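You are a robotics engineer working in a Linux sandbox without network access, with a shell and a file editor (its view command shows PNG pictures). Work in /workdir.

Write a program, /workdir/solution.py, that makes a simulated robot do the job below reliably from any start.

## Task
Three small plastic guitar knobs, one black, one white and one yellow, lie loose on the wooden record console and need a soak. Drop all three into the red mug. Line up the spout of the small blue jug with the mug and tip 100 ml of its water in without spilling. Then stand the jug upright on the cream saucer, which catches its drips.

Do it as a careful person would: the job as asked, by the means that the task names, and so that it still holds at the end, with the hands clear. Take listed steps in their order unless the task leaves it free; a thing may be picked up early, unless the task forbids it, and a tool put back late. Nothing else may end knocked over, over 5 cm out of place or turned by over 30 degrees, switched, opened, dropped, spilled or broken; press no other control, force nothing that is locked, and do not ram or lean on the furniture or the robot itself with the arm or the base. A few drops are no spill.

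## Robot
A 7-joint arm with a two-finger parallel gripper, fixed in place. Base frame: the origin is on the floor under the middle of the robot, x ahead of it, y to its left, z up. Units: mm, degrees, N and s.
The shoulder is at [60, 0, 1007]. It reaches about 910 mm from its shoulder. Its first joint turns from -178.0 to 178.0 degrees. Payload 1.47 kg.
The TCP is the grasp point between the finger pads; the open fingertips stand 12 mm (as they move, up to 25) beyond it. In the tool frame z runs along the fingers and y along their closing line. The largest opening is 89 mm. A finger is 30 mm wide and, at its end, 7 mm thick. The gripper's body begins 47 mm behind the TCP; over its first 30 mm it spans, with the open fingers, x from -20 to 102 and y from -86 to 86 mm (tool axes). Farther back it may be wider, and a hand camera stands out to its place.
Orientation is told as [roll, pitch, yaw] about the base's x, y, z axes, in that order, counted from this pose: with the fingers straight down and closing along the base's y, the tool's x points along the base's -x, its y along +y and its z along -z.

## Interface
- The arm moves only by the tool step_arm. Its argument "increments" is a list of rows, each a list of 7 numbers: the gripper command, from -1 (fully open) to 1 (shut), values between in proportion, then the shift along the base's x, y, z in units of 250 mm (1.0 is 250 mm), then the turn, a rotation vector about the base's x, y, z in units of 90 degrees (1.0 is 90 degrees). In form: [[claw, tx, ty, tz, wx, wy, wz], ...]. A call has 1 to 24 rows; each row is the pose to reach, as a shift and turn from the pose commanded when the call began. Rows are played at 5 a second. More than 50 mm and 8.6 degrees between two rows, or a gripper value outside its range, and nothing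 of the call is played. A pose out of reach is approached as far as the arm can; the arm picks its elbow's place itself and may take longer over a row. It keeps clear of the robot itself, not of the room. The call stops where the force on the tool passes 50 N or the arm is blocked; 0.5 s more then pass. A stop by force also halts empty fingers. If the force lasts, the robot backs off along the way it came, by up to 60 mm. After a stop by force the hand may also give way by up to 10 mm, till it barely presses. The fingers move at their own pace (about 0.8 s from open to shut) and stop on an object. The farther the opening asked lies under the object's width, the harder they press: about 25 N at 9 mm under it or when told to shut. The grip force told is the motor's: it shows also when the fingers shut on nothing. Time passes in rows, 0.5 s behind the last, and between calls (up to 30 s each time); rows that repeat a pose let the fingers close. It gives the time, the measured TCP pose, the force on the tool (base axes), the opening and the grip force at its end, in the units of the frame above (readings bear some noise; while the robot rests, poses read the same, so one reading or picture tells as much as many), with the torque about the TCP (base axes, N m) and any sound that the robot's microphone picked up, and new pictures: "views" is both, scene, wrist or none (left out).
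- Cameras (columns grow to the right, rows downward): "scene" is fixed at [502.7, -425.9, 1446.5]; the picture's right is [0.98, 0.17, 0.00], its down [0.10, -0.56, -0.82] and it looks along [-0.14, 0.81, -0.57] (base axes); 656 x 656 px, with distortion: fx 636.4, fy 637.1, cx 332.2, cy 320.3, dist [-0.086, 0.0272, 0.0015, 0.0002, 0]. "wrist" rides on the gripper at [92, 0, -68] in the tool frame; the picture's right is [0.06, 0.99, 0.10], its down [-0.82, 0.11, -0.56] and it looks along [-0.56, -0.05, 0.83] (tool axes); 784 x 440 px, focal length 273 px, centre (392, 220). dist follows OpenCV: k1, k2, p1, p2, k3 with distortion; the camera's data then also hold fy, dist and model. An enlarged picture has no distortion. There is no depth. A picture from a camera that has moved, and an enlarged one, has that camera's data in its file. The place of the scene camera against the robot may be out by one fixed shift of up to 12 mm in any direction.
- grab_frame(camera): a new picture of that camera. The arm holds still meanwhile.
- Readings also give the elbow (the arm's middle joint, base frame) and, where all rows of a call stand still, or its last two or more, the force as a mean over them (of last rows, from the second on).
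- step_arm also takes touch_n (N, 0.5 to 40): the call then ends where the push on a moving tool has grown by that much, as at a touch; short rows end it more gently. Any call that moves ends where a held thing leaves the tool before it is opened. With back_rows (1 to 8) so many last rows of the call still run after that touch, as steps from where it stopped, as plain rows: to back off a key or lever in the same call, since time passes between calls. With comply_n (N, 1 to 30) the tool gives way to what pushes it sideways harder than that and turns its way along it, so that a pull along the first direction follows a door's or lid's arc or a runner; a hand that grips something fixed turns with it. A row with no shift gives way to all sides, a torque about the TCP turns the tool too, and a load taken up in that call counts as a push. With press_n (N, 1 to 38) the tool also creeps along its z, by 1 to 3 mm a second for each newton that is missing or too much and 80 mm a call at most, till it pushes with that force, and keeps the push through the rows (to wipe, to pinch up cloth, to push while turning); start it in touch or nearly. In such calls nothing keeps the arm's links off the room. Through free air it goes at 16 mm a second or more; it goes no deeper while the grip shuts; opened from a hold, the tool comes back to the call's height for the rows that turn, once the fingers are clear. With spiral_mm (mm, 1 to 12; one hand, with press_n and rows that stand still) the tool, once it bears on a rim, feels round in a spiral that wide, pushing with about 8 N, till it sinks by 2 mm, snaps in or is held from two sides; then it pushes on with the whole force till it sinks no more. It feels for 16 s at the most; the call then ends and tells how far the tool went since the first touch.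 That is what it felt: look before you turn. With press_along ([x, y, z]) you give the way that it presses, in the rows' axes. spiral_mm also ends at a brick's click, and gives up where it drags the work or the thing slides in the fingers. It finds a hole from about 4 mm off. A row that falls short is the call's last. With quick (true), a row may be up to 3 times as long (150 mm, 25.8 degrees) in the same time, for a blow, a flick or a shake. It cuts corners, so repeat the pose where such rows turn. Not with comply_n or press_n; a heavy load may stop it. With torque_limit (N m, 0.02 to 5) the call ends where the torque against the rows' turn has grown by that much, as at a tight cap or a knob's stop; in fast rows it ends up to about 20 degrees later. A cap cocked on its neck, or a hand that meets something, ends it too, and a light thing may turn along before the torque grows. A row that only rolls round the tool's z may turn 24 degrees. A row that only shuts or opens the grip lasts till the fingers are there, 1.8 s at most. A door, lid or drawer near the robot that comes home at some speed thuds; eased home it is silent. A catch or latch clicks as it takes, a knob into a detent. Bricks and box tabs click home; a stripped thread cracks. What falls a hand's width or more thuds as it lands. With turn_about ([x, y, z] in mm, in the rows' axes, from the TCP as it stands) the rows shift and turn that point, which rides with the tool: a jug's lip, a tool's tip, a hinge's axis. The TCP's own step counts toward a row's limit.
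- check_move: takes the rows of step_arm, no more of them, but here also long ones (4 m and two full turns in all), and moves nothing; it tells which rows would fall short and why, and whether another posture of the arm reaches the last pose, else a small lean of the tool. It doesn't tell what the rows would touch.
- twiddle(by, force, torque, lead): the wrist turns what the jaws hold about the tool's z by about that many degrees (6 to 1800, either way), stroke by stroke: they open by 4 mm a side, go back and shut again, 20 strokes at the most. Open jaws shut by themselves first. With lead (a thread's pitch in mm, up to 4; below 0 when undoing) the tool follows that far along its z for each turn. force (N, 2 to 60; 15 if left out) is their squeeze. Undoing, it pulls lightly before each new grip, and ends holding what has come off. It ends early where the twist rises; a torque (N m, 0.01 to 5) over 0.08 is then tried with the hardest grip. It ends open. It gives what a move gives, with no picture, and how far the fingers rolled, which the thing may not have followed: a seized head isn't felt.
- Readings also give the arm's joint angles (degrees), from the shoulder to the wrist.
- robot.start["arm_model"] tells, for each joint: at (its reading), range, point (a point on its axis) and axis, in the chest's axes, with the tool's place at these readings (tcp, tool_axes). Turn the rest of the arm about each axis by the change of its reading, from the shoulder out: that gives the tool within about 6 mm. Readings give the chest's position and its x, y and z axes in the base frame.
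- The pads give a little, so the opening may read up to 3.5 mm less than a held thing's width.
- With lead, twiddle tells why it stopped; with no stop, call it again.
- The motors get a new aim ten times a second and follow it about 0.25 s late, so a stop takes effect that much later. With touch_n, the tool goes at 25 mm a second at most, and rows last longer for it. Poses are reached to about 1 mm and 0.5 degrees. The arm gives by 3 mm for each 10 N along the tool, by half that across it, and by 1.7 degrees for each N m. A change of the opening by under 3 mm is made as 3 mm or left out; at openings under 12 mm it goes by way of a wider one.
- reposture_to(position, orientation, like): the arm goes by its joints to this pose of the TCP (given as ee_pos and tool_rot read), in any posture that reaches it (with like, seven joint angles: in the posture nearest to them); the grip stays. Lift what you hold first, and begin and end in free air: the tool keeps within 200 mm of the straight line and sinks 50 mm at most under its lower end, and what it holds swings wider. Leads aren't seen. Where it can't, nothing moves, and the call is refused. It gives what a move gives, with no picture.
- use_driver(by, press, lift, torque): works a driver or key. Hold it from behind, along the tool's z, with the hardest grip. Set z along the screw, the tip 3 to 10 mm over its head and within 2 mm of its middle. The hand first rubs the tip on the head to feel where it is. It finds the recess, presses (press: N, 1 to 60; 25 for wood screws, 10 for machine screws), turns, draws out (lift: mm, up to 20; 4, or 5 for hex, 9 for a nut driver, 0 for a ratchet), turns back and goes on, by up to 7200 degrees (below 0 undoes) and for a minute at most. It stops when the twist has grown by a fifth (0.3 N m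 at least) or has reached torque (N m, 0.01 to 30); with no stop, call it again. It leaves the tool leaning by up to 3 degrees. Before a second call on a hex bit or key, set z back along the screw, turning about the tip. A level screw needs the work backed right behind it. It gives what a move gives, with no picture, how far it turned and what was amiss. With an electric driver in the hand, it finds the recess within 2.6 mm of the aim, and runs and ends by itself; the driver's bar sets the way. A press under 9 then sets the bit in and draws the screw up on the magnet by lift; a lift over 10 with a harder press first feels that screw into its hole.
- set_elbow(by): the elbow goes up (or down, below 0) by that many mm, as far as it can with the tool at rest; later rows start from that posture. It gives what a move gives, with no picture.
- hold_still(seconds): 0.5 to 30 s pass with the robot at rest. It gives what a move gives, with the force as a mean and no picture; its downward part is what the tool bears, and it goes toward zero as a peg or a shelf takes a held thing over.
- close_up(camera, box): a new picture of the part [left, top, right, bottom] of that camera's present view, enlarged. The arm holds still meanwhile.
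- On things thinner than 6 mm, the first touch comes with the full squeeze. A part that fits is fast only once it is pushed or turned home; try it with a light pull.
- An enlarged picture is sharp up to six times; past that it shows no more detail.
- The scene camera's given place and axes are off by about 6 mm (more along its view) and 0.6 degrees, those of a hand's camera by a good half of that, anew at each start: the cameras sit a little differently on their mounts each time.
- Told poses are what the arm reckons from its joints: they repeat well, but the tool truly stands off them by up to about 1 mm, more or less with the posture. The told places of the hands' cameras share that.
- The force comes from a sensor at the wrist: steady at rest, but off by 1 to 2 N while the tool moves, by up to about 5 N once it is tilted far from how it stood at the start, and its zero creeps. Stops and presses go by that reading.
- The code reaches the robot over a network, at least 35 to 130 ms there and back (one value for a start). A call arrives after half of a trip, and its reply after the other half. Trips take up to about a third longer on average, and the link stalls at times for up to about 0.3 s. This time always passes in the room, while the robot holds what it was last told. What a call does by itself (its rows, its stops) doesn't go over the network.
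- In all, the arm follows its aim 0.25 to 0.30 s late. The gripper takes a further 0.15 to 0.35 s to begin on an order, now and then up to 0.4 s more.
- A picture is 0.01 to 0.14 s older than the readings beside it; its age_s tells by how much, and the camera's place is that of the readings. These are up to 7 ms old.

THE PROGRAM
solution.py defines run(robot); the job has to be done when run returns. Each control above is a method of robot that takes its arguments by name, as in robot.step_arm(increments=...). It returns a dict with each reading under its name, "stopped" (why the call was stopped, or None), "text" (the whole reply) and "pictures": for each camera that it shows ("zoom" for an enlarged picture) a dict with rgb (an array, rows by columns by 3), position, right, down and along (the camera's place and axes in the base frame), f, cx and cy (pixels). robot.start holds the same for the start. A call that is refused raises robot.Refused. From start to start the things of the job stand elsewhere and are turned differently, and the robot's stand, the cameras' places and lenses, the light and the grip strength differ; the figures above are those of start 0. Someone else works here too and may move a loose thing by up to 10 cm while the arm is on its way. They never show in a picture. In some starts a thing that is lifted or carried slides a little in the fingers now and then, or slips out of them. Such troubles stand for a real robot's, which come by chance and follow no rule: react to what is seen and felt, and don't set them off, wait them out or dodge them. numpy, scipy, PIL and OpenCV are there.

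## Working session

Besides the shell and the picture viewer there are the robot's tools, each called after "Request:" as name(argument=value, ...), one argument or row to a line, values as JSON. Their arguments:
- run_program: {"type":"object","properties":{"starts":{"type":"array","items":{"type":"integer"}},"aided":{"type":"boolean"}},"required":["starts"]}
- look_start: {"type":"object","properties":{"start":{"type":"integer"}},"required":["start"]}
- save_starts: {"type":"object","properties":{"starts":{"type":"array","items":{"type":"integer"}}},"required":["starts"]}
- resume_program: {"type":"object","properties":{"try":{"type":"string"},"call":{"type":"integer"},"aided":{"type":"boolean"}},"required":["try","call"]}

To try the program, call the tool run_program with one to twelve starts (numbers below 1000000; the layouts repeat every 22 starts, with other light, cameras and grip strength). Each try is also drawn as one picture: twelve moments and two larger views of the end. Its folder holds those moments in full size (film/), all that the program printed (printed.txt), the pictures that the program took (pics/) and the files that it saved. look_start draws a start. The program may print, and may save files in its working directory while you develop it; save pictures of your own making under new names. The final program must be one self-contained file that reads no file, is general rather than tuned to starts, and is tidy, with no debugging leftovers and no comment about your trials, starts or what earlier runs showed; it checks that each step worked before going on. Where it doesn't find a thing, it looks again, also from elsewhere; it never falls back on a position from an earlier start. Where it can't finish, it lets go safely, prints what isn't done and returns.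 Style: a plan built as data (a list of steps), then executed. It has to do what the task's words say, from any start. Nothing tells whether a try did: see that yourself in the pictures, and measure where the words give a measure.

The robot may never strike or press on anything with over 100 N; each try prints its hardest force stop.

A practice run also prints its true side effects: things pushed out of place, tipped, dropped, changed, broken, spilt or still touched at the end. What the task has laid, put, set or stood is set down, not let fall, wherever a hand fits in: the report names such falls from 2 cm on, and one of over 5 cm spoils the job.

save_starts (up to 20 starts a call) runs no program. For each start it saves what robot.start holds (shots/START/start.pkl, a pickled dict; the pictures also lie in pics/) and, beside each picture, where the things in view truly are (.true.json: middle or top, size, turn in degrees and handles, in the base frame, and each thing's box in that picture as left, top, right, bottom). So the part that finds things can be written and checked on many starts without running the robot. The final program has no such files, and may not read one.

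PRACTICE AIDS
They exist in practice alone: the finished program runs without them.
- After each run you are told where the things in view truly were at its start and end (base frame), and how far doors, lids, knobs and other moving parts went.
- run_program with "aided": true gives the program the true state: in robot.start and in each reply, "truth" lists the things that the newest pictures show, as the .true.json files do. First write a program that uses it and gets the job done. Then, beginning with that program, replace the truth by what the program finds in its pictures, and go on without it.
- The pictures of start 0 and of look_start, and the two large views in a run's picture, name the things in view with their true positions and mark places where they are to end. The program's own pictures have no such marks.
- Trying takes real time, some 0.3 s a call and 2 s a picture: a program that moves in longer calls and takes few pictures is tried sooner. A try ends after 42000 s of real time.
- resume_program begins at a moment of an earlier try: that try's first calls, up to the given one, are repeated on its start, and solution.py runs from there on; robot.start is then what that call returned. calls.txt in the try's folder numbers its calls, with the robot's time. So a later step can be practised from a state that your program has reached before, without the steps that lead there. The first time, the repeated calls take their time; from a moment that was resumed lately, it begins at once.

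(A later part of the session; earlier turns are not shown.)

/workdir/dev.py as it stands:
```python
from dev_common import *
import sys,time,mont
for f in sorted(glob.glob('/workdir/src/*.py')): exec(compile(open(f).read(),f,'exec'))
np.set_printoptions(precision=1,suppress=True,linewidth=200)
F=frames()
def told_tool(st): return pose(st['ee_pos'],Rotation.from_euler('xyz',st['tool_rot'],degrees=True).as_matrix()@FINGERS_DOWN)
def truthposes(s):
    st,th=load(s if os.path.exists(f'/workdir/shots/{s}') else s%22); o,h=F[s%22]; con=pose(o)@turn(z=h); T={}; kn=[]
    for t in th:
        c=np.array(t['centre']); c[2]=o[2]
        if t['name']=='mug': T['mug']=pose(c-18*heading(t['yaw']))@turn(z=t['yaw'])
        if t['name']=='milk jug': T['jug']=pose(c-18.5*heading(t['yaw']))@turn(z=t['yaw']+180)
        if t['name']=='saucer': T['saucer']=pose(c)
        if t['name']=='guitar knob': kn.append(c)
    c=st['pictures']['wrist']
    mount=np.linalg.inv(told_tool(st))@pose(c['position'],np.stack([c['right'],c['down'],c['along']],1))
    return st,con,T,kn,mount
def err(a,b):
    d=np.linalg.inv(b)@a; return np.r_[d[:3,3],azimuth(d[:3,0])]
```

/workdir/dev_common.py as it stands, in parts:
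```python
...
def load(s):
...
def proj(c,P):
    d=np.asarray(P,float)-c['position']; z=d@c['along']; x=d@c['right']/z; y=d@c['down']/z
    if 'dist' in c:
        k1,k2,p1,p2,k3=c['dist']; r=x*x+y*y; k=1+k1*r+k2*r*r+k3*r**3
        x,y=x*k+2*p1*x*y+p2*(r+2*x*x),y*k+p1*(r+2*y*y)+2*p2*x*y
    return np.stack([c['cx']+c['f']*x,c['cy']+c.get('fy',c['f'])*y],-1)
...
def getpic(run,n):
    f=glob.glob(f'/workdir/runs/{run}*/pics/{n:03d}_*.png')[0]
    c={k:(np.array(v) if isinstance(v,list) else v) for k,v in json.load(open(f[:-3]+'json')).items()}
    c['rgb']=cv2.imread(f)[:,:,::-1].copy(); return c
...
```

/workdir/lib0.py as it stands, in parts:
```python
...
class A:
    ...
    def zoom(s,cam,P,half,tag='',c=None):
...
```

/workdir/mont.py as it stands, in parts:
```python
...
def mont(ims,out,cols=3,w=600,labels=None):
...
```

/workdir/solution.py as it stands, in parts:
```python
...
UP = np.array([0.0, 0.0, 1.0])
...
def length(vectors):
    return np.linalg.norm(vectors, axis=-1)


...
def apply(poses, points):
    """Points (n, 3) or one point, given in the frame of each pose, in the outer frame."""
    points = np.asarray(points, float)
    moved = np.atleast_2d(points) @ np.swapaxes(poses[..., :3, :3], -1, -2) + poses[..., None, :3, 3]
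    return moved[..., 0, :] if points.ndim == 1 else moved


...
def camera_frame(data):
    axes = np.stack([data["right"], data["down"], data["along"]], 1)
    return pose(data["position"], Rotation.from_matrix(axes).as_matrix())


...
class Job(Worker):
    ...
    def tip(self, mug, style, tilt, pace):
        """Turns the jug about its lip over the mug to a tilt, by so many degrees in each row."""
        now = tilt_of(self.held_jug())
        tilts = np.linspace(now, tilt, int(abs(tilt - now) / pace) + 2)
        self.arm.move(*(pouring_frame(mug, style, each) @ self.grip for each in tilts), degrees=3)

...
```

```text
truly, at the start (base frame, mm): guitar knob middle [530.0, 143.0, 776.0], turned 36.0 degrees; mug middle [370.0, 332.0, 817.0], turned 90.0 degrees; guitar knob middle [487.0, 375.0, 776.0], turned 49.0 degrees; guitar knob middle [451.0, 228.0, 776.0], turned 142.0 degrees; milk jug middle [381.0, 159.0, 820.0], turned 26.0 degrees; saucer middle [615.0, 335.0, 780.0], turned -149.0 degrees; record washer felt lips middle [314.0, 462.0, 932.0], slid to -0.0 (shut 0.0, open 4.0); record washer suction arm middle [359.0, 497.0, 939.0], turned to 0.0 degrees (shut 0.0, open 50.0); record washer platter middle [192.0, 601.0, 912.0], turned to -0.0 degrees (shut 0.0, open 360.0); disc case middle [459.0, 618.0, 1352.0], turned -52.0 degrees; disc case middle [443.0, 636.0, 1352.0], turned -52.0 degrees; disc case middle [434.0, 644.0, 1352.0], turned -52.0 degrees; disc case middle [454.0, 630.0, 1352.0], turned -52.0 degrees; disc case middle [430.0, 656.0, 1352.0], turned -52.0 degrees; disc case middle [414.0, 673.0, 1352.0], turned -52.0 degrees; disc case middle [424.0, 666.0, 1352.0], turned -52.0 degrees
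truly, at the end (base frame, mm): mug middle [370.0, 332.0, 817.0], turned 90.0 degrees; milk jug middle [621.0, 318.0, 826.0], turned -69.0 degrees; saucer middle [615.0, 335.0, 780.0], turned -149.0 degrees; record washer felt lips middle [314.0, 462.0, 932.0], slid to -0.0 (shut 0.0, open 4.0); record washer suction arm middle [359.0, 497.0, 939.0], turned to 0.0 degrees (shut 0.0, open 50.0); mixer phono mute button middle [570.0, 59.0, 828.0], slid to -0.0 (shut 0.0, open 3.0); mixer phono pan knob middle [607.0, 81.0, 835.0], turned to 135.0 degrees (shut 0.0, open 270.0); mixer phono fader middle [487.0, -13.0, 833.0], slid to 0.0 (shut 0.0, open 70.0); mixer phono tone knob middle [641.0, 109.0, 835.0], turned to 135.0 degrees (shut 0.0, open 270.0); mixer phono gain knob middle [676.0, 136.0, 835.0], turned to 135.0 degrees (shut 0.0, open 270.0); mixer tape mute button middle [603.0, 18.0, 828.0], slid to -0.0 (shut 0.0, open 3.0); mixer tape pan knob middle [639.0, 41.0, 835.0], turned to 135.0 degrees (shut 0.0, open 270.0); mixer tape fader middle [519.0, -54.0, 833.0], slid to 0.0 (shut 0.0, open 70.0); mixer tape tone knob middle [673.0, 68.0, 835.0], turned to 135.0 degrees (shut 0.0, open 270.0); mixer tape gain knob middle [708.0, 95.0, 835.0], turned to 135.0 degrees (shut 0.0, open 270.0); mixer synth mute button middle [635.0, -22.0, 828.0], slid to -0.0 (shut 0.0, open 3.0)
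truly, parts that move: record washer felt lips slides from 0 (shut) to 4 (open) mm: -0 at the start, -0 to -0 on the way, -0 at the end; record washer suction arm turns from 0 (shut) to 50 (open) degrees: 0 at the start, 0 to 0 on the way, 0 at the end; record washer platter turns from 0 (shut) to 360 (open) degrees: -0 at the start, -0 to -0 on the way, -0 at the end; mixer phono mute button slides from 0 (shut) to 3 (open) mm: -0 at the start, -0 to -0 on the way, -0 at the end; mixer phono pan knob turns from 0 (shut) to 270 (open) degrees: 135 at the start, 135 to 135 on the way, 135 at the end; mixer phono tone knob turns from 0 (shut) to 270 (open) degrees: 135 at the start, 135 to 135 on the way, 135 at the end; mixer phono fader slides from 0 (shut) to 70 (open) mm: 0 at the start, 0 to 0 on the way, 0 at the end; mixer phono gain knob turns from 0 (shut) to 270 (open) degrees: 135 at the start, 135 to 135 on the way, 135 at the end
The jug held 133 ml; 97 ml were poured.

start 315: the program ran to its end; ended at 184 s after 117 calls; force stops 0; side effects: none; picture: runs/041_start315/film.png
truly, at the start (base frame, mm): guitar knob middle [206.0, 336.0, 768.0], turned -68.0 degrees; mug middle [299.0, 522.0, 808.0], turned -119.0 degrees; guitar knob middle [246.0, 323.0, 768.0], turned 27.0 degrees; guitar knob middle [153.0, 404.0, 768.0], turned 158.0 degrees; milk jug middle [382.0, 277.0, 810.0], turned -83.0 degrees; saucer middle [508.0, 445.0, 770.0], turned 148.0 degrees; mixer phono fader middle [471.0, 162.0, 823.0], slid to 0.0 (shut 0.0, open 70.0); mixer tape fader middle [510.0, 128.0, 823.0], slid to 0.0 (shut 0.0, open 70.0); mixer phono mute button middle [540.0, 248.0, 819.0], slid to -0.0 (shut 0.0, open 3.0); mixer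 phono pan knob middle [572.0, 276.0, 825.0], turned to 135.0 degrees (shut 0.0, open 270.0); mixer tape mute button middle [579.0, 214.0, 819.0], slid to -0.0 (shut 0.0, open 3.0); mixer tape pan knob middle [610.0, 242.0, 825.0], turned to 135.0 degrees (shut 0.0, open 270.0); mixer synth fader middle [549.0, 94.0, 823.0], slid to 0.0 (shut 0.0, open 70.0); mixer phono tone knob middle [601.0, 309.0, 825.0], turned to 135.0 degrees (shut 0.0, open 270.0); mixer synth mute button middle [618.0, 179.0, 819.0], slid to -0.0 (shut 0.0, open 3.0); mixer synth pan knob middle [649.0, 207.0, 825.0], turned to 135.0 degrees (shut 0.0, open 270.0)
truly, at the end (base frame, mm): mug middle [298.0, 522.0, 808.0], turned -119.0 degrees; milk jug middle [526.0, 442.0, 817.0], turned -10.0 degrees; saucer middle [508.0, 445.0, 770.0], turned 148.0 degrees; record washer felt lips middle [216.0, 599.0, 923.0], slid to -0.0 (shut 0.0, open 4.0); record washer suction arm middle [254.0, 642.0, 930.0], turned to 0.0 degrees (shut 0.0, open 50.0); mixer phono fader middle [471.0, 162.0, 823.0], slid to 0.0 (shut 0.0, open 70.0); mixer phono mute button middle [540.0, 248.0, 819.0], slid to -0.0 (shut 0.0, open 3.0); mixer phono pan knob middle [572.0, 276.0, 825.0], turned to 135.0 degrees (shut 0.0, open 270.0); mixer phono tone knob middle [601.0, 309.0, 825.0], turned to 135.0 degrees (shut 0.0, open 270.0); mixer tape mute button middle [579.0, 214.0, 819.0], slid to -0.0 (shut 0.0, open 3.0); mixer tape fader middle [510.0, 128.0, 823.0], slid to 0.0 (shut 0.0, open 70.0); mixer phono gain knob middle [630.0, 342.0, 825.0], turned to 135.0 degrees (shut 0.0, open 270.0); mixer tape pan knob middle [610.0, 242.0, 825.0], turned to 135.0 degrees (shut 0.0, open 270.0); mixer tape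 tone knob middle [640.0, 275.0, 825.0], turned to 135.0 degrees (shut 0.0, open 270.0); mixer tape gain knob middle [669.0, 308.0, 825.0], turned to 135.0 degrees (shut 0.0, open 270.0); mixer synth mute button middle [618.0, 179.0, 819.0], slid to -0.0 (shut 0.0, open 3.0)
truly, parts that move: mixer phono fader slides from 0 (shut) to 70 (open) mm: 0 at the start, 0 to 0 on the way, 0 at the end; mixer tape fader slides from 0 (shut) to 70 (open) mm: 0 at the start, 0 to 0 on the way, 0 at the end; mixer phono mute button slides from 0 (shut) to 3 (open) mm: -0 at the start, -0 to -0 on the way, -0 at the end; mixer phono pan knob turns from 0 (shut) to 270 (open) degrees: 135 at the start, 135 to 135 on the way, 135 at the end; mixer tape mute button slides from 0 (shut) to 3 (open) mm: -0 at the start, -0 to -0 on the way, -0 at the end; mixer tape pan knob turns from 0 (shut) to 270 (open) degrees: 135 at the start, 135 to 135 on the way, 135 at the end; mixer synth fader slides from 0 (shut) to 70 (open) mm: 0 at the start, 0 to 0 on the way, 0 at the end; mixer phono tone knob turns from 0 (shut) to 270 (open) degrees: 135 at the start, 135 to 135 on the way, 135 at the end
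The jug held 122 ml; 99 ml were poured.

start 316: the program ran to its end; ended at 198 s after 118 calls; force stops 0; side effects: none; picture: runs/041_start316/film.png
truly, at the start (base frame, mm): guitar knob middle [233.0, -596.0, 770.0], turned -54.0 degrees; mug middle [385.0, -386.0, 811.0], turned -19.0 degrees; guitar knob middle [353.0, -240.0, 770.0], turned 59.0 degrees; guitar knob middle [158.0, -426.0, 770.0], turned -1.0 degrees; milk jug middle [182.0, -522.0, 813.0], turned 155.0 degrees; saucer middle [442.0, -627.0, 773.0], turned 31.0 degrees; record washer felt lips middle [515.0, -339.0, 926.0], slid to -0.0 (shut 0.0, open 4.0); record washer suction arm middle [553.0, -382.0, 933.0], turned to 0.0 degrees (shut 0.0, open 50.0)
truly, at the end (base frame, mm): mug middle [385.0, -386.0, 811.0], turned -19.0 degrees; milk jug middle [425.0, -620.0, 820.0], turned 158.0 degrees; saucer middle [442.0, -627.0, 773.0], turned 31.0 degrees; record washer felt lips middle [515.0, -339.0, 926.0], slid to -0.0 (shut 0.0, open 4.0); record washer suction arm middle [553.0, -382.0, 933.0], turned to 0.0 degrees (shut 0.0, open 50.0); mixer phono mute button middle [125.0, -613.0, 822.0], slid to -0.0 (shut 0.0, open 3.0); mixer phono fader middle [49.0, -534.0, 826.0], slid to 0.0 (shut 0.0, open 70.0); mixer phono pan knob middle [149.0, -649.0, 828.0], turned to 135.0 degrees (shut 0.0, open 270.0); mixer phono tone knob middle [177.0, -682.0, 828.0], turned to 135.0 degrees (shut 0.0, open 270.0); mixer tape mute button middle [86.0, -648.0, 822.0], slid to -0.0 (shut 0.0, open 3.0); mixer phono gain knob middle [206.0, -715.0, 828.0], turned to 135.0 degrees (shut 0.0, open 270.0); mixer tape fader middle [10.0, -568.0, 826.0], slid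 to 0.0 (shut 0.0, open 70.0); mixer tape pan knob middle [109.0, -683.0, 828.0], turned to 135.0 degrees (shut 0.0, open 270.0); mixer tape tone knob middle [138.0, -716.0, 828.0], turned to 135.0 degrees (shut 0.0, open 270.0); mixer tape gain knob middle [167.0, -749.0, 828.0], turned to 135.0 degrees (shut 0.0, open 270.0); mixer synth mute button middle [46.0, -682.0, 822.0], slid to -0.0 (shut 0.0, open 3.0)
truly, parts that move: record washer felt lips slides from 0 (shut) to 4 (open) mm: -0 at the start, -0 to -0 on the way, -0 at the end; record washer suction arm turns from 0 (shut) to 50 (open) degrees: 0 at the start, 0 to 0 on the way, 0 at the end; mixer phono mute button slides from 0 (shut) to 3 (open) mm: -0 at the start, -0 to -0 on the way, -0 at the end; mixer phono pan knob turns from 0 (shut) to 270 (open) degrees: 135 at the start, 135 to 135 on the way, 135 at the end; mixer phono fader slides from 0 (shut) to 70 (open) mm: 0 at the start, 0 to 0 on the way, 0 at the end; mixer phono tone knob turns from 0 (shut) to 270 (open) degrees: 135 at the start, 135 to 135 on the way, 135 at the end; mixer phono gain knob turns from 0 (shut) to 270 (open) degrees: 135 at the start, 135 to 135 on the way, 135 at the end; mixer tape mute button slides from 0 (shut) to 3 (open) mm: -0 at the start, -0 to -0 on the way, -0 at the end
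The jug held 141 ml; 101 ml were poured.

start 317: the program ran to its end; ended at 171 s after 115 calls; force stops 0; side effects: none; picture: runs/041_start317/film.png
truly, at the start (base frame, mm): guitar knob middle [256.0, 246.0, 768.0], turned 62.0 degrees; mug middle [284.0, 449.0, 809.0], turned -55.0 degrees; guitar knob middle [402.0, 497.0, 768.0], turned -151.0 degrees; guitar knob middle [200.0, 376.0, 768.0], turned 15.0 degrees; milk jug middle [381.0, 184.0, 812.0], turned -75.0 degrees; saucer middle [469.0, 327.0, 772.0], turned 19.0 degrees; mixer phono fader middle [467.0, 118.0, 825.0], slid to 0.0 (shut 0.0, open 70.0); mixer tape fader middle [505.0, 83.0, 825.0], slid to 0.0 (shut 0.0, open 70.0); mixer synth fader middle [543.0, 48.0, 825.0], slid to 0.0 (shut 0.0, open 70.0); mixer drums fader middle [581.0, 12.0, 825.0], slid to 0.0 (shut 0.0, open 70.0); mixer tape mute button middle [576.0, 167.0, 820.0], slid to -0.0 (shut 0.0, open 3.0); mixer phono mute button middle [538.0, 202.0, 820.0], slid to -0.0 (shut 0.0, open 3.0); mixer synth mute button middle [614.0, 132.0, 820.0], slid to -0.0 (shut 0.0, open 3.0); mixer phono pan knob middle [570.0, 230.0, 827.0], turned to 135.0 degrees (shut 0.0, open 270.0); mixer mic fader middle [619.0, -23.0, 825.0], slid to 0.0 (shut 0.0, open 70.0); mixer tape pan knob middle [608.0, 194.0, 827.0], turned to 135.0 degrees (shut 0.0, open 270.0)
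truly, at the end (base frame, mm): mug middle [284.0, 449.0, 809.0], turned -55.0 degrees; milk jug middle [485.0, 321.0, 818.0], turned -19.0 degrees; saucer middle [469.0, 327.0, 772.0], turned 19.0 degrees; record washer felt lips middle [223.0, 561.0, 924.0], slid to -0.0 (shut 0.0, open 4.0); record washer suction arm middle [261.0, 602.0, 931.0], turned to 0.0 degrees (shut 0.0, open 50.0); mixer phono mute button middle [538.0, 202.0, 820.0], slid to -0.0 (shut 0.0, open 3.0); mixer phono fader middle [467.0, 118.0, 825.0], slid to 0.0 (shut 0.0, open 70.0); mixer phono pan knob middle [570.0, 230.0, 827.0], turned to 135.0 degrees (shut 0.0, open 270.0); mixer phono tone knob middle [600.0, 262.0, 827.0], turned to 135.0 degrees (shut 0.0, open 270.0); mixer phono gain knob middle [630.0, 294.0, 827.0], turned to 135.0 degrees (shut 0.0, open 270.0); mixer tape mute button middle [576.0, 167.0, 820.0], slid to -0.0 (shut 0.0, open 3.0); mixer tape fader middle [505.0, 83.0, 825.0], slid to 0.0 (shut 0.0, open 70.0); mixer tape pan knob middle [608.0, 194.0, 827.0], turned to 135.0 degrees (shut 0.0, open 270.0); mixer tape tone knob middle [638.0, 227.0, 827.0], turned to 135.0 degrees (shut 0.0, open 270.0); mixer tape gain knob middle [668.0, 259.0, 827.0], turned to 135.0 degrees (shut 0.0, open 270.0); mixer synth mute button middle [614.0, 132.0, 820.0], slid to -0.0 (shut 0.0, open 3.0)
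truly, parts that move: mixer phono fader slides from 0 (shut) to 70 (open) mm: 0 at the start, 0 to 0 on the way, 0 at the end; mixer tape fader slides from 0 (shut) to 70 (open) mm: 0 at the start, 0 to 0 on the way, 0 at the end; mixer synth fader slides from 0 (shut) to 70 (open) mm: 0 at the start, 0 to 0 on the way, 0 at the end; mixer drums fader slides from 0 (shut) to 70 (open) mm: 0 at the start, 0 to 0 on the way, 0 at the end; mixer tape mute button slides from 0 (shut) to 3 (open) mm: -0 at the start, -0 to -0 on the way, -0 at the end; mixer phono mute button slides from 0 (shut) to 3 (open) mm: -0 at the start, -0 to -0 on the way, -0 at the end; mixer synth mute button slides from 0 (shut) to 3 (open) mm: -0 at the start, -0 to -0 on the way, -0 at the end; mixer phono pan knob turns from 0 (shut) to 270 (open) degrees: 135 at the start, 135 to 135 on the way, 135 at the end
The jug held 144 ml; 101 ml were poured.

start 318: the program ran to its end; ended at 189 s after 120 calls; force stops 0; side effects: none; picture: runs/041_start318/film.png
truly, at the start (base frame, mm): guitar knob middle [351.0, -503.0, 771.0], turned -95.0 degrees; mug middle [272.0, -610.0, 812.0], turned 45.0 degrees; guitar knob middle [109.0, -631.0, 771.0], turned 102.0 degrees; guitar knob middle [214.0, -483.0, 771.0], turned 152.0 degrees; milk jug middle [82.0, -523.0, 814.0], turned 174.0 degrees; saucer middle [214.0, -778.0, 774.0], turned -78.0 degrees; record washer felt lips middle [412.0, -578.0, 927.0], slid to -0.0 (shut 0.0, open 4.0); record washer suction arm middle [416.0, -635.0, 934.0], turned to 0.0 degrees (shut 0.0, open 50.0); record washer platter middle [596.0, -554.0, 907.0], turned to -0.0 degrees (shut 0.0, open 360.0); record washer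 vacuum switch middle [560.0, -355.0, 830.0], turned to -0.0 degrees (shut 0.0, open 50.0); mixer phono fader middle [-79.0, -457.0, 827.0], slid to 0.0 (shut 0.0, open 70.0); mixer phono mute button middle [-65.0, -566.0, 823.0], slid to -0.0 (shut 0.0, open 3.0); record washer middle [576.0, -556.0, 870.0], turned -176.0 degrees; mixer phono pan knob middle [-67.0, -608.0, 829.0], turned to 135.0 degrees (shut 0.0, open 270.0)
truly, at the end (base frame, mm): mug middle [272.0, -610.0, 812.0], turned 45.0 degrees; milk jug middle [195.0, -756.0, 821.0], turned 152.0 degrees; saucer middle [214.0, -778.0, 774.0], turned -78.0 degrees; record washer felt lips middle [412.0, -578.0, 927.0], slid to -0.0 (shut 0.0, open 4.0); record washer suction arm middle [416.0, -635.0, 934.0], turned to 0.0 degrees (shut 0.0, open 50.0); mixer phono mute button middle [-65.0, -566.0, 823.0], slid to -0.0 (shut 0.0, open 3.0); mixer phono pan knob middle [-67.0, -608.0, 829.0], turned to 135.0 degrees (shut 0.0, open 270.0); mixer phono fader middle [-79.0, -457.0, 827.0], slid to 0.0 (shut 0.0, open 70.0); mixer phono tone knob middle [-64.0, -652.0, 829.0], turned to 135.0 degrees (shut 0.0, open 270.0); mixer phono gain knob middle [-61.0, -696.0, 829.0], turned to 135.0 degrees (shut 0.0, open 270.0); mixer tape mute button middle [-117.0, -570.0, 823.0], slid to -0.0 (shut 0.0, open 3.0); mixer tape pan knob middle [-119.0, -612.0, 829.0], turned to 135.0 degrees (shut 0.0, open 270.0); mixer tape fader middle [-131.0, -460.0, 827.0], slid to 0.0 (shut 0.0, open 70.0); mixer tape tone knob middle [-116.0, -656.0, 829.0], turned to 135.0 degrees (shut 0.0, open 270.0); mixer tape gain knob middle [-112.0, -700.0, 829.0], turned to 135.0 degrees (shut 0.0, open 270.0); mixer synth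 mute button middle [-169.0, -574.0, 823.0], slid to -0.0 (shut 0.0, open 3.0)
truly, parts that move: record washer felt lips slides from 0 (shut) to 4 (open) mm: -0 at the start, -0 to -0 on the way, -0 at the end; record washer suction arm turns from 0 (shut) to 50 (open) degrees: 0 at the start, 0 to 0 on the way, 0 at the end; record washer platter turns from 0 (shut) to 360 (open) degrees: -0 at the start, -0 to -0 on the way, -0 at the end; record washer vacuum switch turns from 0 (shut) to 50 (open) degrees: -0 at the start, -0 to -0 on the way, -0 at the end; mixer phono fader slides from 0 (shut) to 70 (open) mm: 0 at the start, 0 to 0 on the way, 0 at the end; mixer phono mute button slides from 0 (shut) to 3 (open) mm: -0 at the start, -0 to -0 on the way, -0 at the end; mixer phono pan knob turns from 0 (shut) to 270 (open) degrees: 135 at the start, 135 to 135 on the way, 135 at the end; mixer phono tone knob turns from 0 (shut) to 270 (open) degrees: 135 at the start, 135 to 135 on the way, 135 at the end
The jug held 143 ml; 98 ml were poured.
```

```bash
cd /workdir && cp solution.py solution_041.py && ls runs/041_start308/film; cat > dev_verify.py <<'E'
from dev import *
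ims=[];lab=[]
for d in sorted(glob.glob('runs/'+sys.argv[1])):
    s=int(d.split('start')[1]); st,con,T,kn,mount=truthposes(s%22); mug=T['mug'][:3,3]
    def crop(c,p,r):
        u=proj(c,p); k=r*c['f']/((p-c['position'])@c['along']); M=np.array([[2*k/200,0,u[0]-k],[0,2*k/200,u[1]-k]])
        return (255*(cv2.warpAffine(c['rgb'][:,:,::-1].copy(),M,(200,200),flags=cv2.WARP_INVERSE_MAP|cv2.INTER_CUBIC)/255.)**.6).astype(np.uint8)
    row=[]
    for f in sorted(glob.glob(d+'/pics/*wrist.json')):
        c=getpic(d[5:],int(f.split('/')[-1][:3])); tool=camera_frame(c)@np.linalg.inv(mount); tip=apply(tool,(0,0,25))
        if length((tip-mug)[:2])<35 and tip[2]-mug[2]<100: row.append(crop(c,mug+78*UP,45))
    print(s,len(row),end='; ')
    z=[f for f in sorted(glob.glob(d+'/pics/*zoom.json')) if json.load(open(f))['position'][2]>1300][-1]
    row=row[-3:]+[crop(getpic(d[5:],int(z.split('/')[-1][:3])),T['saucer'][:3,3]+50*UP,100)]
    ims+=row; lab+=[str(s)]*len(row)
mont.mont(ims,'v/m.jpg',8,190,lab)
E
python dev_verify.py '041_*'
```

```text
00_0s.png
01_19s.png
02_29s.png
03_47s.png
04_61s.png
05_75s.png
06_87s.png
07_100s.png
08_115s.png
09_145s.png
10_162s.png
11_178s.png
308 3; 309 3; 310 3; 311 3; 312 3; 313 3; 314 3; 315 3; 316 3; 317 3; 318 3; 
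```

View /workdir/v/m.jpg

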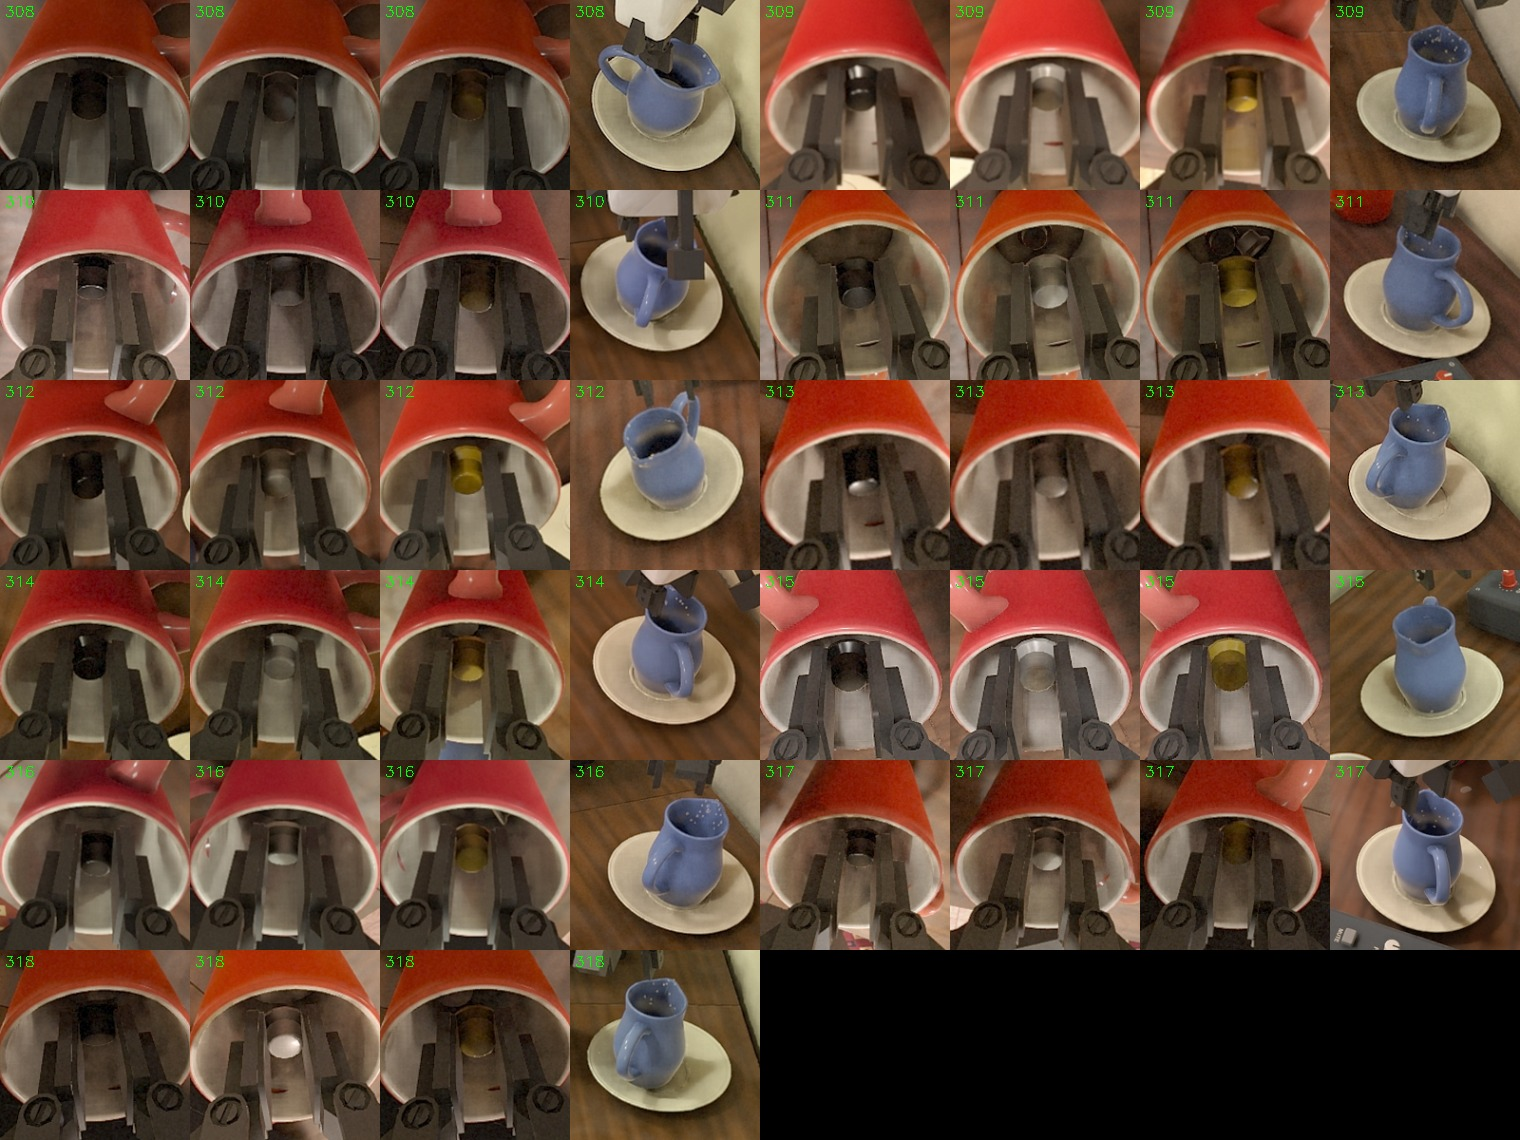

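View /workdir/runs/041_start311/film.png

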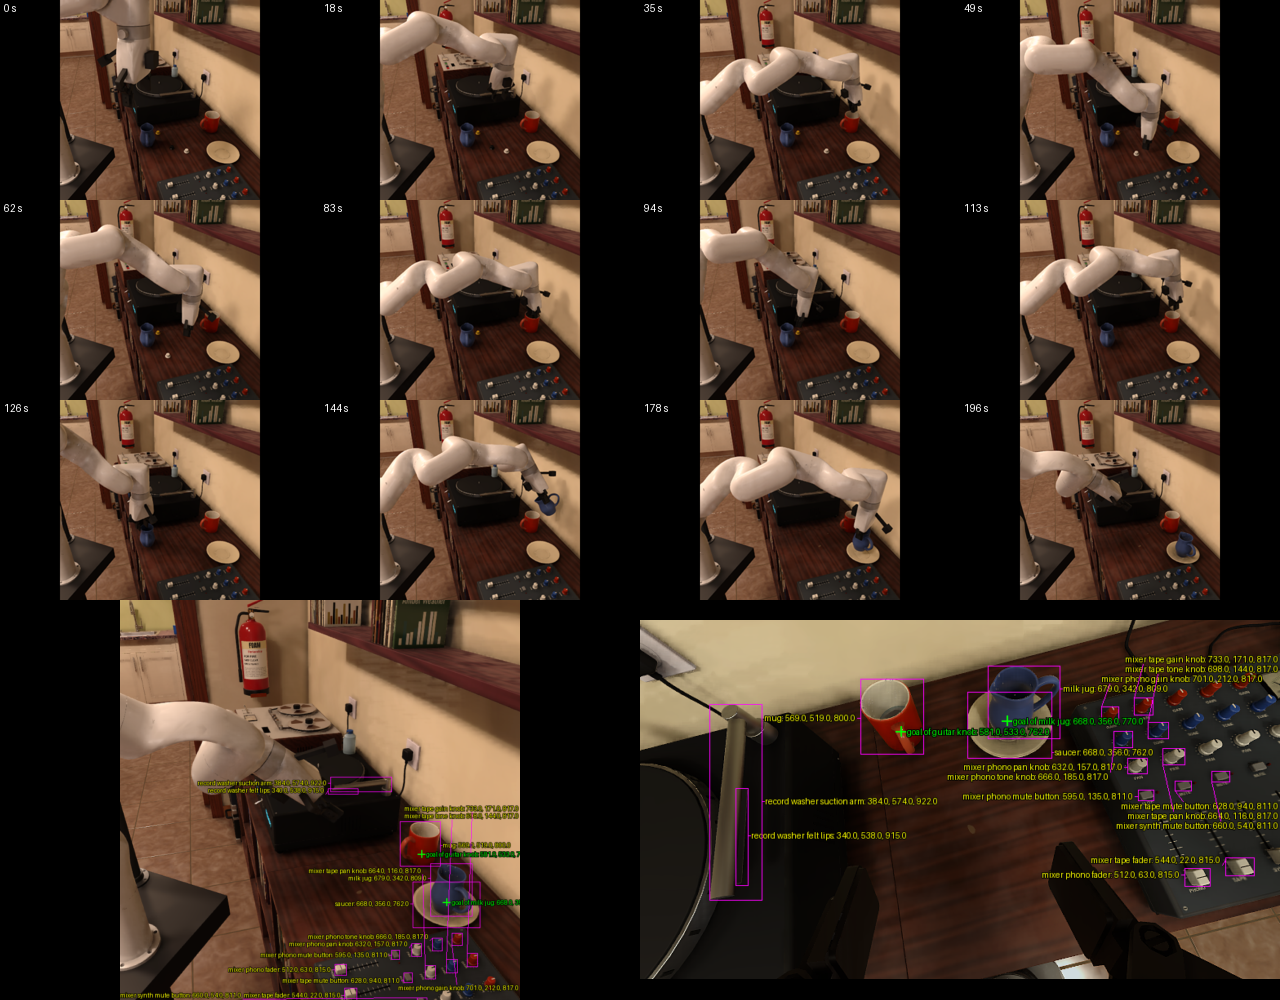

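Request:
run_program(
  starts=[319,320,321,322,323,324,325,326,327,328,329],
)

```text
start 319: the program ran to its end; ended at 207 s after 132 calls; force stops 0; side effects: none; picture: runs/042_start319/film.png
truly, at the start (base frame, mm): guitar knob middle [145.0, 386.0, 772.0], turned 21.0 degrees; mug middle [451.0, 610.0, 812.0], turned 95.0 degrees; guitar knob middle [473.0, 270.0, 772.0], turned -173.0 degrees; guitar knob middle [191.0, 291.0, 772.0], turned -125.0 degrees; milk jug middle [383.0, 222.0, 815.0], turned 68.0 degrees; saucer middle [545.0, 462.0, 775.0], turned -40.0 degrees; mixer phono fader middle [443.0, 112.0, 828.0], slid to 0.0 (shut 0.0, open 70.0); mixer tape fader middle [481.0, 77.0, 828.0], slid to 0.0 (shut 0.0, open 70.0); mixer phono mute button middle [514.0, 196.0, 823.0], slid to -0.0 (shut 0.0, open 3.0); mixer synth fader middle [519.0, 42.0, 828.0], slid to 0.0 (shut 0.0, open 70.0); mixer tape mute button middle [552.0, 161.0, 823.0], slid to -0.0 (shut 0.0, open 3.0); mixer phono pan knob middle [546.0, 224.0, 830.0], turned to 135.0 degrees (shut 0.0, open 270.0)
truly, at the end (base frame, mm): mug middle [451.0, 610.0, 812.0], turned 95.0 degrees; milk jug middle [563.0, 459.0, 821.0], turned -9.0 degrees; saucer middle [545.0, 462.0, 775.0], turned -40.0 degrees; record washer felt lips middle [197.0, 554.0, 927.0], slid to -0.0 (shut 0.0, open 4.0); record washer suction arm middle [236.0, 596.0, 934.0], turned to 0.0 degrees (shut 0.0, open 50.0); mixer phono mute button middle [514.0, 196.0, 823.0], slid to -0.0 (shut 0.0, open 3.0); mixer phono fader middle [443.0, 112.0, 828.0], slid to 0.0 (shut 0.0, open 70.0); mixer phono pan knob middle [546.0, 224.0, 830.0], turned to 135.0 degrees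 (shut 0.0, open 270.0); mixer phono tone knob middle [576.0, 256.0, 830.0], turned to 135.0 degrees (shut 0.0, open 270.0); mixer phono gain knob middle [606.0, 288.0, 830.0], turned to 135.0 degrees (shut 0.0, open 270.0); mixer tape mute button middle [552.0, 161.0, 823.0], slid to -0.0 (shut 0.0, open 3.0); mixer tape fader middle [481.0, 77.0, 828.0], slid to 0.0 (shut 0.0, open 70.0); mixer tape pan knob middle [584.0, 188.0, 830.0], turned to 135.0 degrees (shut 0.0, open 270.0); mixer tape tone knob middle [614.0, 221.0, 830.0], turned to 135.0 degrees (shut 0.0, open 270.0); mixer tape gain knob middle [644.0, 253.0, 830.0], turned to 135.0 degrees (shut 0.0, open 270.0); record washer platter middle [55.0, 672.0, 907.0], turned to -0.0 degrees (shut 0.0, open 360.0)
truly, parts that move: mixer phono fader slides from 0 (shut) to 70 (open) mm: 0 at the start, 0 to 0 on the way, 0 at the end; mixer tape fader slides from 0 (shut) to 70 (open) mm: 0 at the start, 0 to 0 on the way, 0 at the end; mixer phono mute button slides from 0 (shut) to 3 (open) mm: -0 at the start, -0 to -0 on the way, -0 at the end; mixer synth fader slides from 0 (shut) to 70 (open) mm: 0 at the start, 0 to 0 on the way, 0 at the end; mixer tape mute button slides from 0 (shut) to 3 (open) mm: -0 at the start, -0 to -0 on the way, -0 at the end; mixer phono pan knob turns from 0 (shut) to 270 (open) degrees: 135 at the start, 135 to 135 on the way, 135 at the end; record washer felt lips slides from 0 (shut) to 4 (open) mm: -0 at the start, -0 to -0 on the way, -0 at the end; mixer phono tone knob turns from 0 (shut) to 270 (open) degrees: 135 at the start, 135 to 135 on the way, 135 at the end
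Trying to drop the white knob into the mug: the white knob isn't between the fingers.
The jug held 144 ml; 102 ml were poured.

start 320: the program ran to its end; ended at 189 s after 118 calls; force stops 0; side effects: none; picture: runs/042_start320/film.png
truly, at the start (base frame, mm): guitar knob middle [285.0, 407.0, 769.0], turned 120.0 degrees; mug middle [348.0, 521.0, 809.0], turned -70.0 degrees; guitar knob middle [470.0, 319.0, 769.0], turned -24.0 degrees; guitar knob middle [203.0, 257.0, 769.0], turned -161.0 degrees; milk jug middle [326.0, 225.0, 812.0], turned 60.0 degrees; saucer middle [570.0, 517.0, 772.0], turned -30.0 degrees; mixer phono fader middle [482.0, 92.0, 825.0], slid to 0.0 (shut 0.0, open 70.0); mixer tape fader middle [522.0, 58.0, 825.0], slid to 0.0 (shut 0.0, open 70.0); mixer phono mute button middle [550.0, 179.0, 820.0], slid to -0.0 (shut 0.0, open 3.0); mixer synth fader middle [562.0, 25.0, 825.0], slid to 0.0 (shut 0.0, open 70.0); mixer tape mute button middle [589.0, 146.0, 820.0], slid to -0.0 (shut 0.0, open 3.0); mixer phono pan knob middle [580.0, 208.0, 827.0], turned to 135.0 degrees (shut 0.0, open 270.0); mixer drums fader middle [602.0, -9.0, 825.0], slid to 0.0 (shut 0.0, open 70.0); mixer tape pan knob middle [620.0, 175.0, 827.0], turned to 135.0 degrees (shut 0.0, open 270.0); mixer synth mute button middle [629.0, 112.0, 820.0], slid to -0.0 (shut 0.0, open 3.0); mixer phono tone knob middle [609.0, 242.0, 827.0], turned to 135.0 degrees (shut 0.0, open 270.0)
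truly, at the end (base frame, mm): mug middle [348.0, 521.0, 809.0], turned -70.0 degrees; milk jug middle [552.0, 522.0, 818.0], turned 168.0 degrees; saucer middle [570.0, 517.0, 772.0], turned -30.0 degrees; record washer felt lips middle [218.0, 522.0, 924.0], slid to -0.0 (shut 0.0, open 4.0); record washer suction arm middle [254.0, 566.0, 931.0], turned to 0.0 degrees (shut 0.0, open 50.0); mixer phono mute button middle [550.0, 179.0, 820.0], slid to -0.0 (shut 0.0, open 3.0); mixer phono fader middle [482.0, 92.0, 825.0], slid to 0.0 (shut 0.0, open 70.0); mixer phono pan knob middle [580.0, 208.0, 827.0], turned to 135.0 degrees (shut 0.0, open 270.0); mixer phono tone knob middle [609.0, 242.0, 827.0], turned to 135.0 degrees (shut 0.0, open 270.0); mixer phono gain knob middle [637.0, 275.0, 827.0], turned to 135.0 degrees (shut 0.0, open 270.0); mixer tape mute button middle [589.0, 146.0, 820.0], slid to -0.0 (shut 0.0, open 3.0); mixer tape fader middle [522.0, 58.0, 825.0], slid to 0.0 (shut 0.0, open 70.0); mixer tape pan knob middle [620.0, 175.0, 827.0], turned to 135.0 degrees (shut 0.0, open 270.0); record washer platter middle [70.0, 634.0, 904.0], turned to -0.0 degrees (shut 0.0, open 360.0); mixer tape tone knob middle [649.0, 208.0, 827.0], turned to 135.0 degrees (shut 0.0, open 270.0); record washer middle [85.0, 621.0, 868.0], turned -40.0 degrees
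truly, parts that move: mixer phono fader slides from 0 (shut) to 70 (open) mm: 0 at the start, 0 to 0 on the way, 0 at the end; mixer tape fader slides from 0 (shut) to 70 (open) mm: 0 at the start, 0 to 0 on the way, 0 at the end; mixer phono mute button slides from 0 (shut) to 3 (open) mm: -0 at the start, -0 to -0 on the way, -0 at the end; mixer synth fader slides from 0 (shut) to 70 (open) mm: 0 at the start, 0 to 0 on the way, 0 at the end; mixer tape mute button slides from 0 (shut) to 3 (open) mm: -0 at the start, -0 to -0 on the way, -0 at the end; mixer phono pan knob turns from 0 (shut) to 270 (open) degrees: 135 at the start, 135 to 135 on the way, 135 at the end; mixer drums fader slides from 0 (shut) to 70 (open) mm: 0 at the start, 0 to 0 on the way, 0 at the end; mixer tape pan knob turns from 0 (shut) to 270 (open) degrees: 135 at the start, 135 to 135 on the way, 135 at the end
The jug held 131 ml; 100 ml were poured.

start 321: the program ran to its end; ended at 269 s after 166 calls; force stops 0; side effects: milk jug tipped; spilled 148 ml or g; something was spilt; picture: runs/042_start321/film.png
truly, at the start (base frame, mm): guitar knob middle [425.0, 390.0, 763.0], turned 164.0 degrees; mug middle [632.0, 381.0, 804.0], turned 97.0 degrees; guitar knob middle [372.0, 405.0, 763.0], turned -139.0 degrees; guitar knob middle [341.0, 338.0, 763.0], turned -140.0 degrees; milk jug middle [373.0, 211.0, 806.0], turned 138.0 degrees; saucer middle [625.0, 208.0, 766.0], turned -40.0 degrees; record washer felt lips middle [532.0, 491.0, 919.0], slid to -0.0 (shut 0.0, open 4.0); record washer suction arm middle [589.0, 493.0, 925.0], turned to 0.0 degrees (shut 0.0, open 50.0); mixer phono fader middle [392.0, 6.0, 819.0], slid to 0.0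 (shut 0.0, open 70.0); mixer phono mute button middle [502.0, 15.0, 814.0], slid to -0.0 (shut 0.0, open 3.0); mixer phono pan knob middle [544.0, 11.0, 821.0], turned to 135.0 degrees (shut 0.0, open 270.0); mixer tape fader middle [394.0, -46.0, 819.0], slid to 0.0 (shut 0.0, open 70.0)
truly, at the end (base frame, mm): mug middle [632.0, 381.0, 804.0], turned 97.0 degrees; guitar knob middle [632.0, 389.0, 777.0], turned -157.0 degrees; milk jug middle [429.0, 294.0, 788.0], turned 152.0 degrees; saucer middle [625.0, 208.0, 766.0], turned -40.0 degrees; record washer felt lips middle [532.0, 491.0, 919.0], slid to -0.0 (shut 0.0, open 4.0); record washer suction arm middle [589.0, 493.0, 925.0], turned to 0.0 degrees (shut 0.0, open 50.0); mixer phono mute button middle [502.0, 15.0, 814.0], slid to -0.0 (shut 0.0, open 3.0); mixer phono fader middle [392.0, 6.0, 819.0], slid to 0.0 (shut 0.0, open 70.0); mixer phono pan knob middle [544.0, 11.0, 821.0], turned to 135.0 degrees (shut 0.0, open 270.0); mixer phono tone knob middle [588.0, 13.0, 821.0], turned to 135.0 degrees (shut 0.0, open 270.0); mixer tape mute button middle [504.0, -37.0, 814.0], slid to -0.0 (shut 0.0, open 3.0); mixer tape fader middle [394.0, -46.0, 819.0], slid to 0.0 (shut 0.0, open 70.0); mixer phono gain knob middle [632.0, 15.0, 821.0], turned to 135.0 degrees (shut 0.0, open 270.0); mixer tape pan knob middle [546.0, -41.0, 821.0], turned to 135.0 degrees (shut 0.0, open 270.0); mixer tape tone knob middle [590.0, -39.0, 821.0], turned to 135.0 degrees (shut 0.0, open 270.0); mixer tape gain knob middle [634.0, -37.0, 821.0], turned to 135.0 degrees (shut 0.0, open 270.0)
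truly, parts that move: record washer felt lips slides from 0 (shut) to 4 (open) mm: -0 at the start, -0 to -0 on the way, -0 at the end; record washer suction arm turns from 0 (shut) to 50 (open) degrees: 0 at the start, 0 to 0 on the way, 0 at the end; mixer phono fader slides from 0 (shut) to 70 (open) mm: 0 at the start, 0 to 0 on the way, 0 at the end; mixer phono mute button slides from 0 (shut) to 3 (open) mm: -0 at the start, -0 to -0 on the way, -0 at the end; mixer phono pan knob turns from 0 (shut) to 270 (open) degrees: 135 at the start, 135 to 135 on the way, 135 at the end; mixer tape fader slides from 0 (shut) to 70 (open) mm: 0 at the start, 0 to 0 on the way, 0 at the end; mixer phono tone knob turns from 0 (shut) to 270 (open) degrees: 135 at the start, 135 to 135 on the way, 135 at the end; mixer tape mute button slides from 0 (shut) to 3 (open) mm: -0 at the start, -0 to -0 on the way, -0 at the end
Trying to drop the white knob into the mug: the arm stopped: stopped in row 9: the held thing left the tool; the commanded pose is now the measured one.
Trying to pour the water into the mug: the arm stopped: stopped in row 7: the held thing left the tool; the commanded pose is now the measured one.
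Trying to pour the water into the mug: the jug doesn't stay put.
Trying to pour the water into the mug: the jug doesn't stay put.
Trying to pour the water into the mug: the jug doesn't stay put.
Trying to pour the water into the mug: the jug doesn't stay put.
Not done: pour the water into the mug; stand the jug on the saucer; confirm the amount poured.

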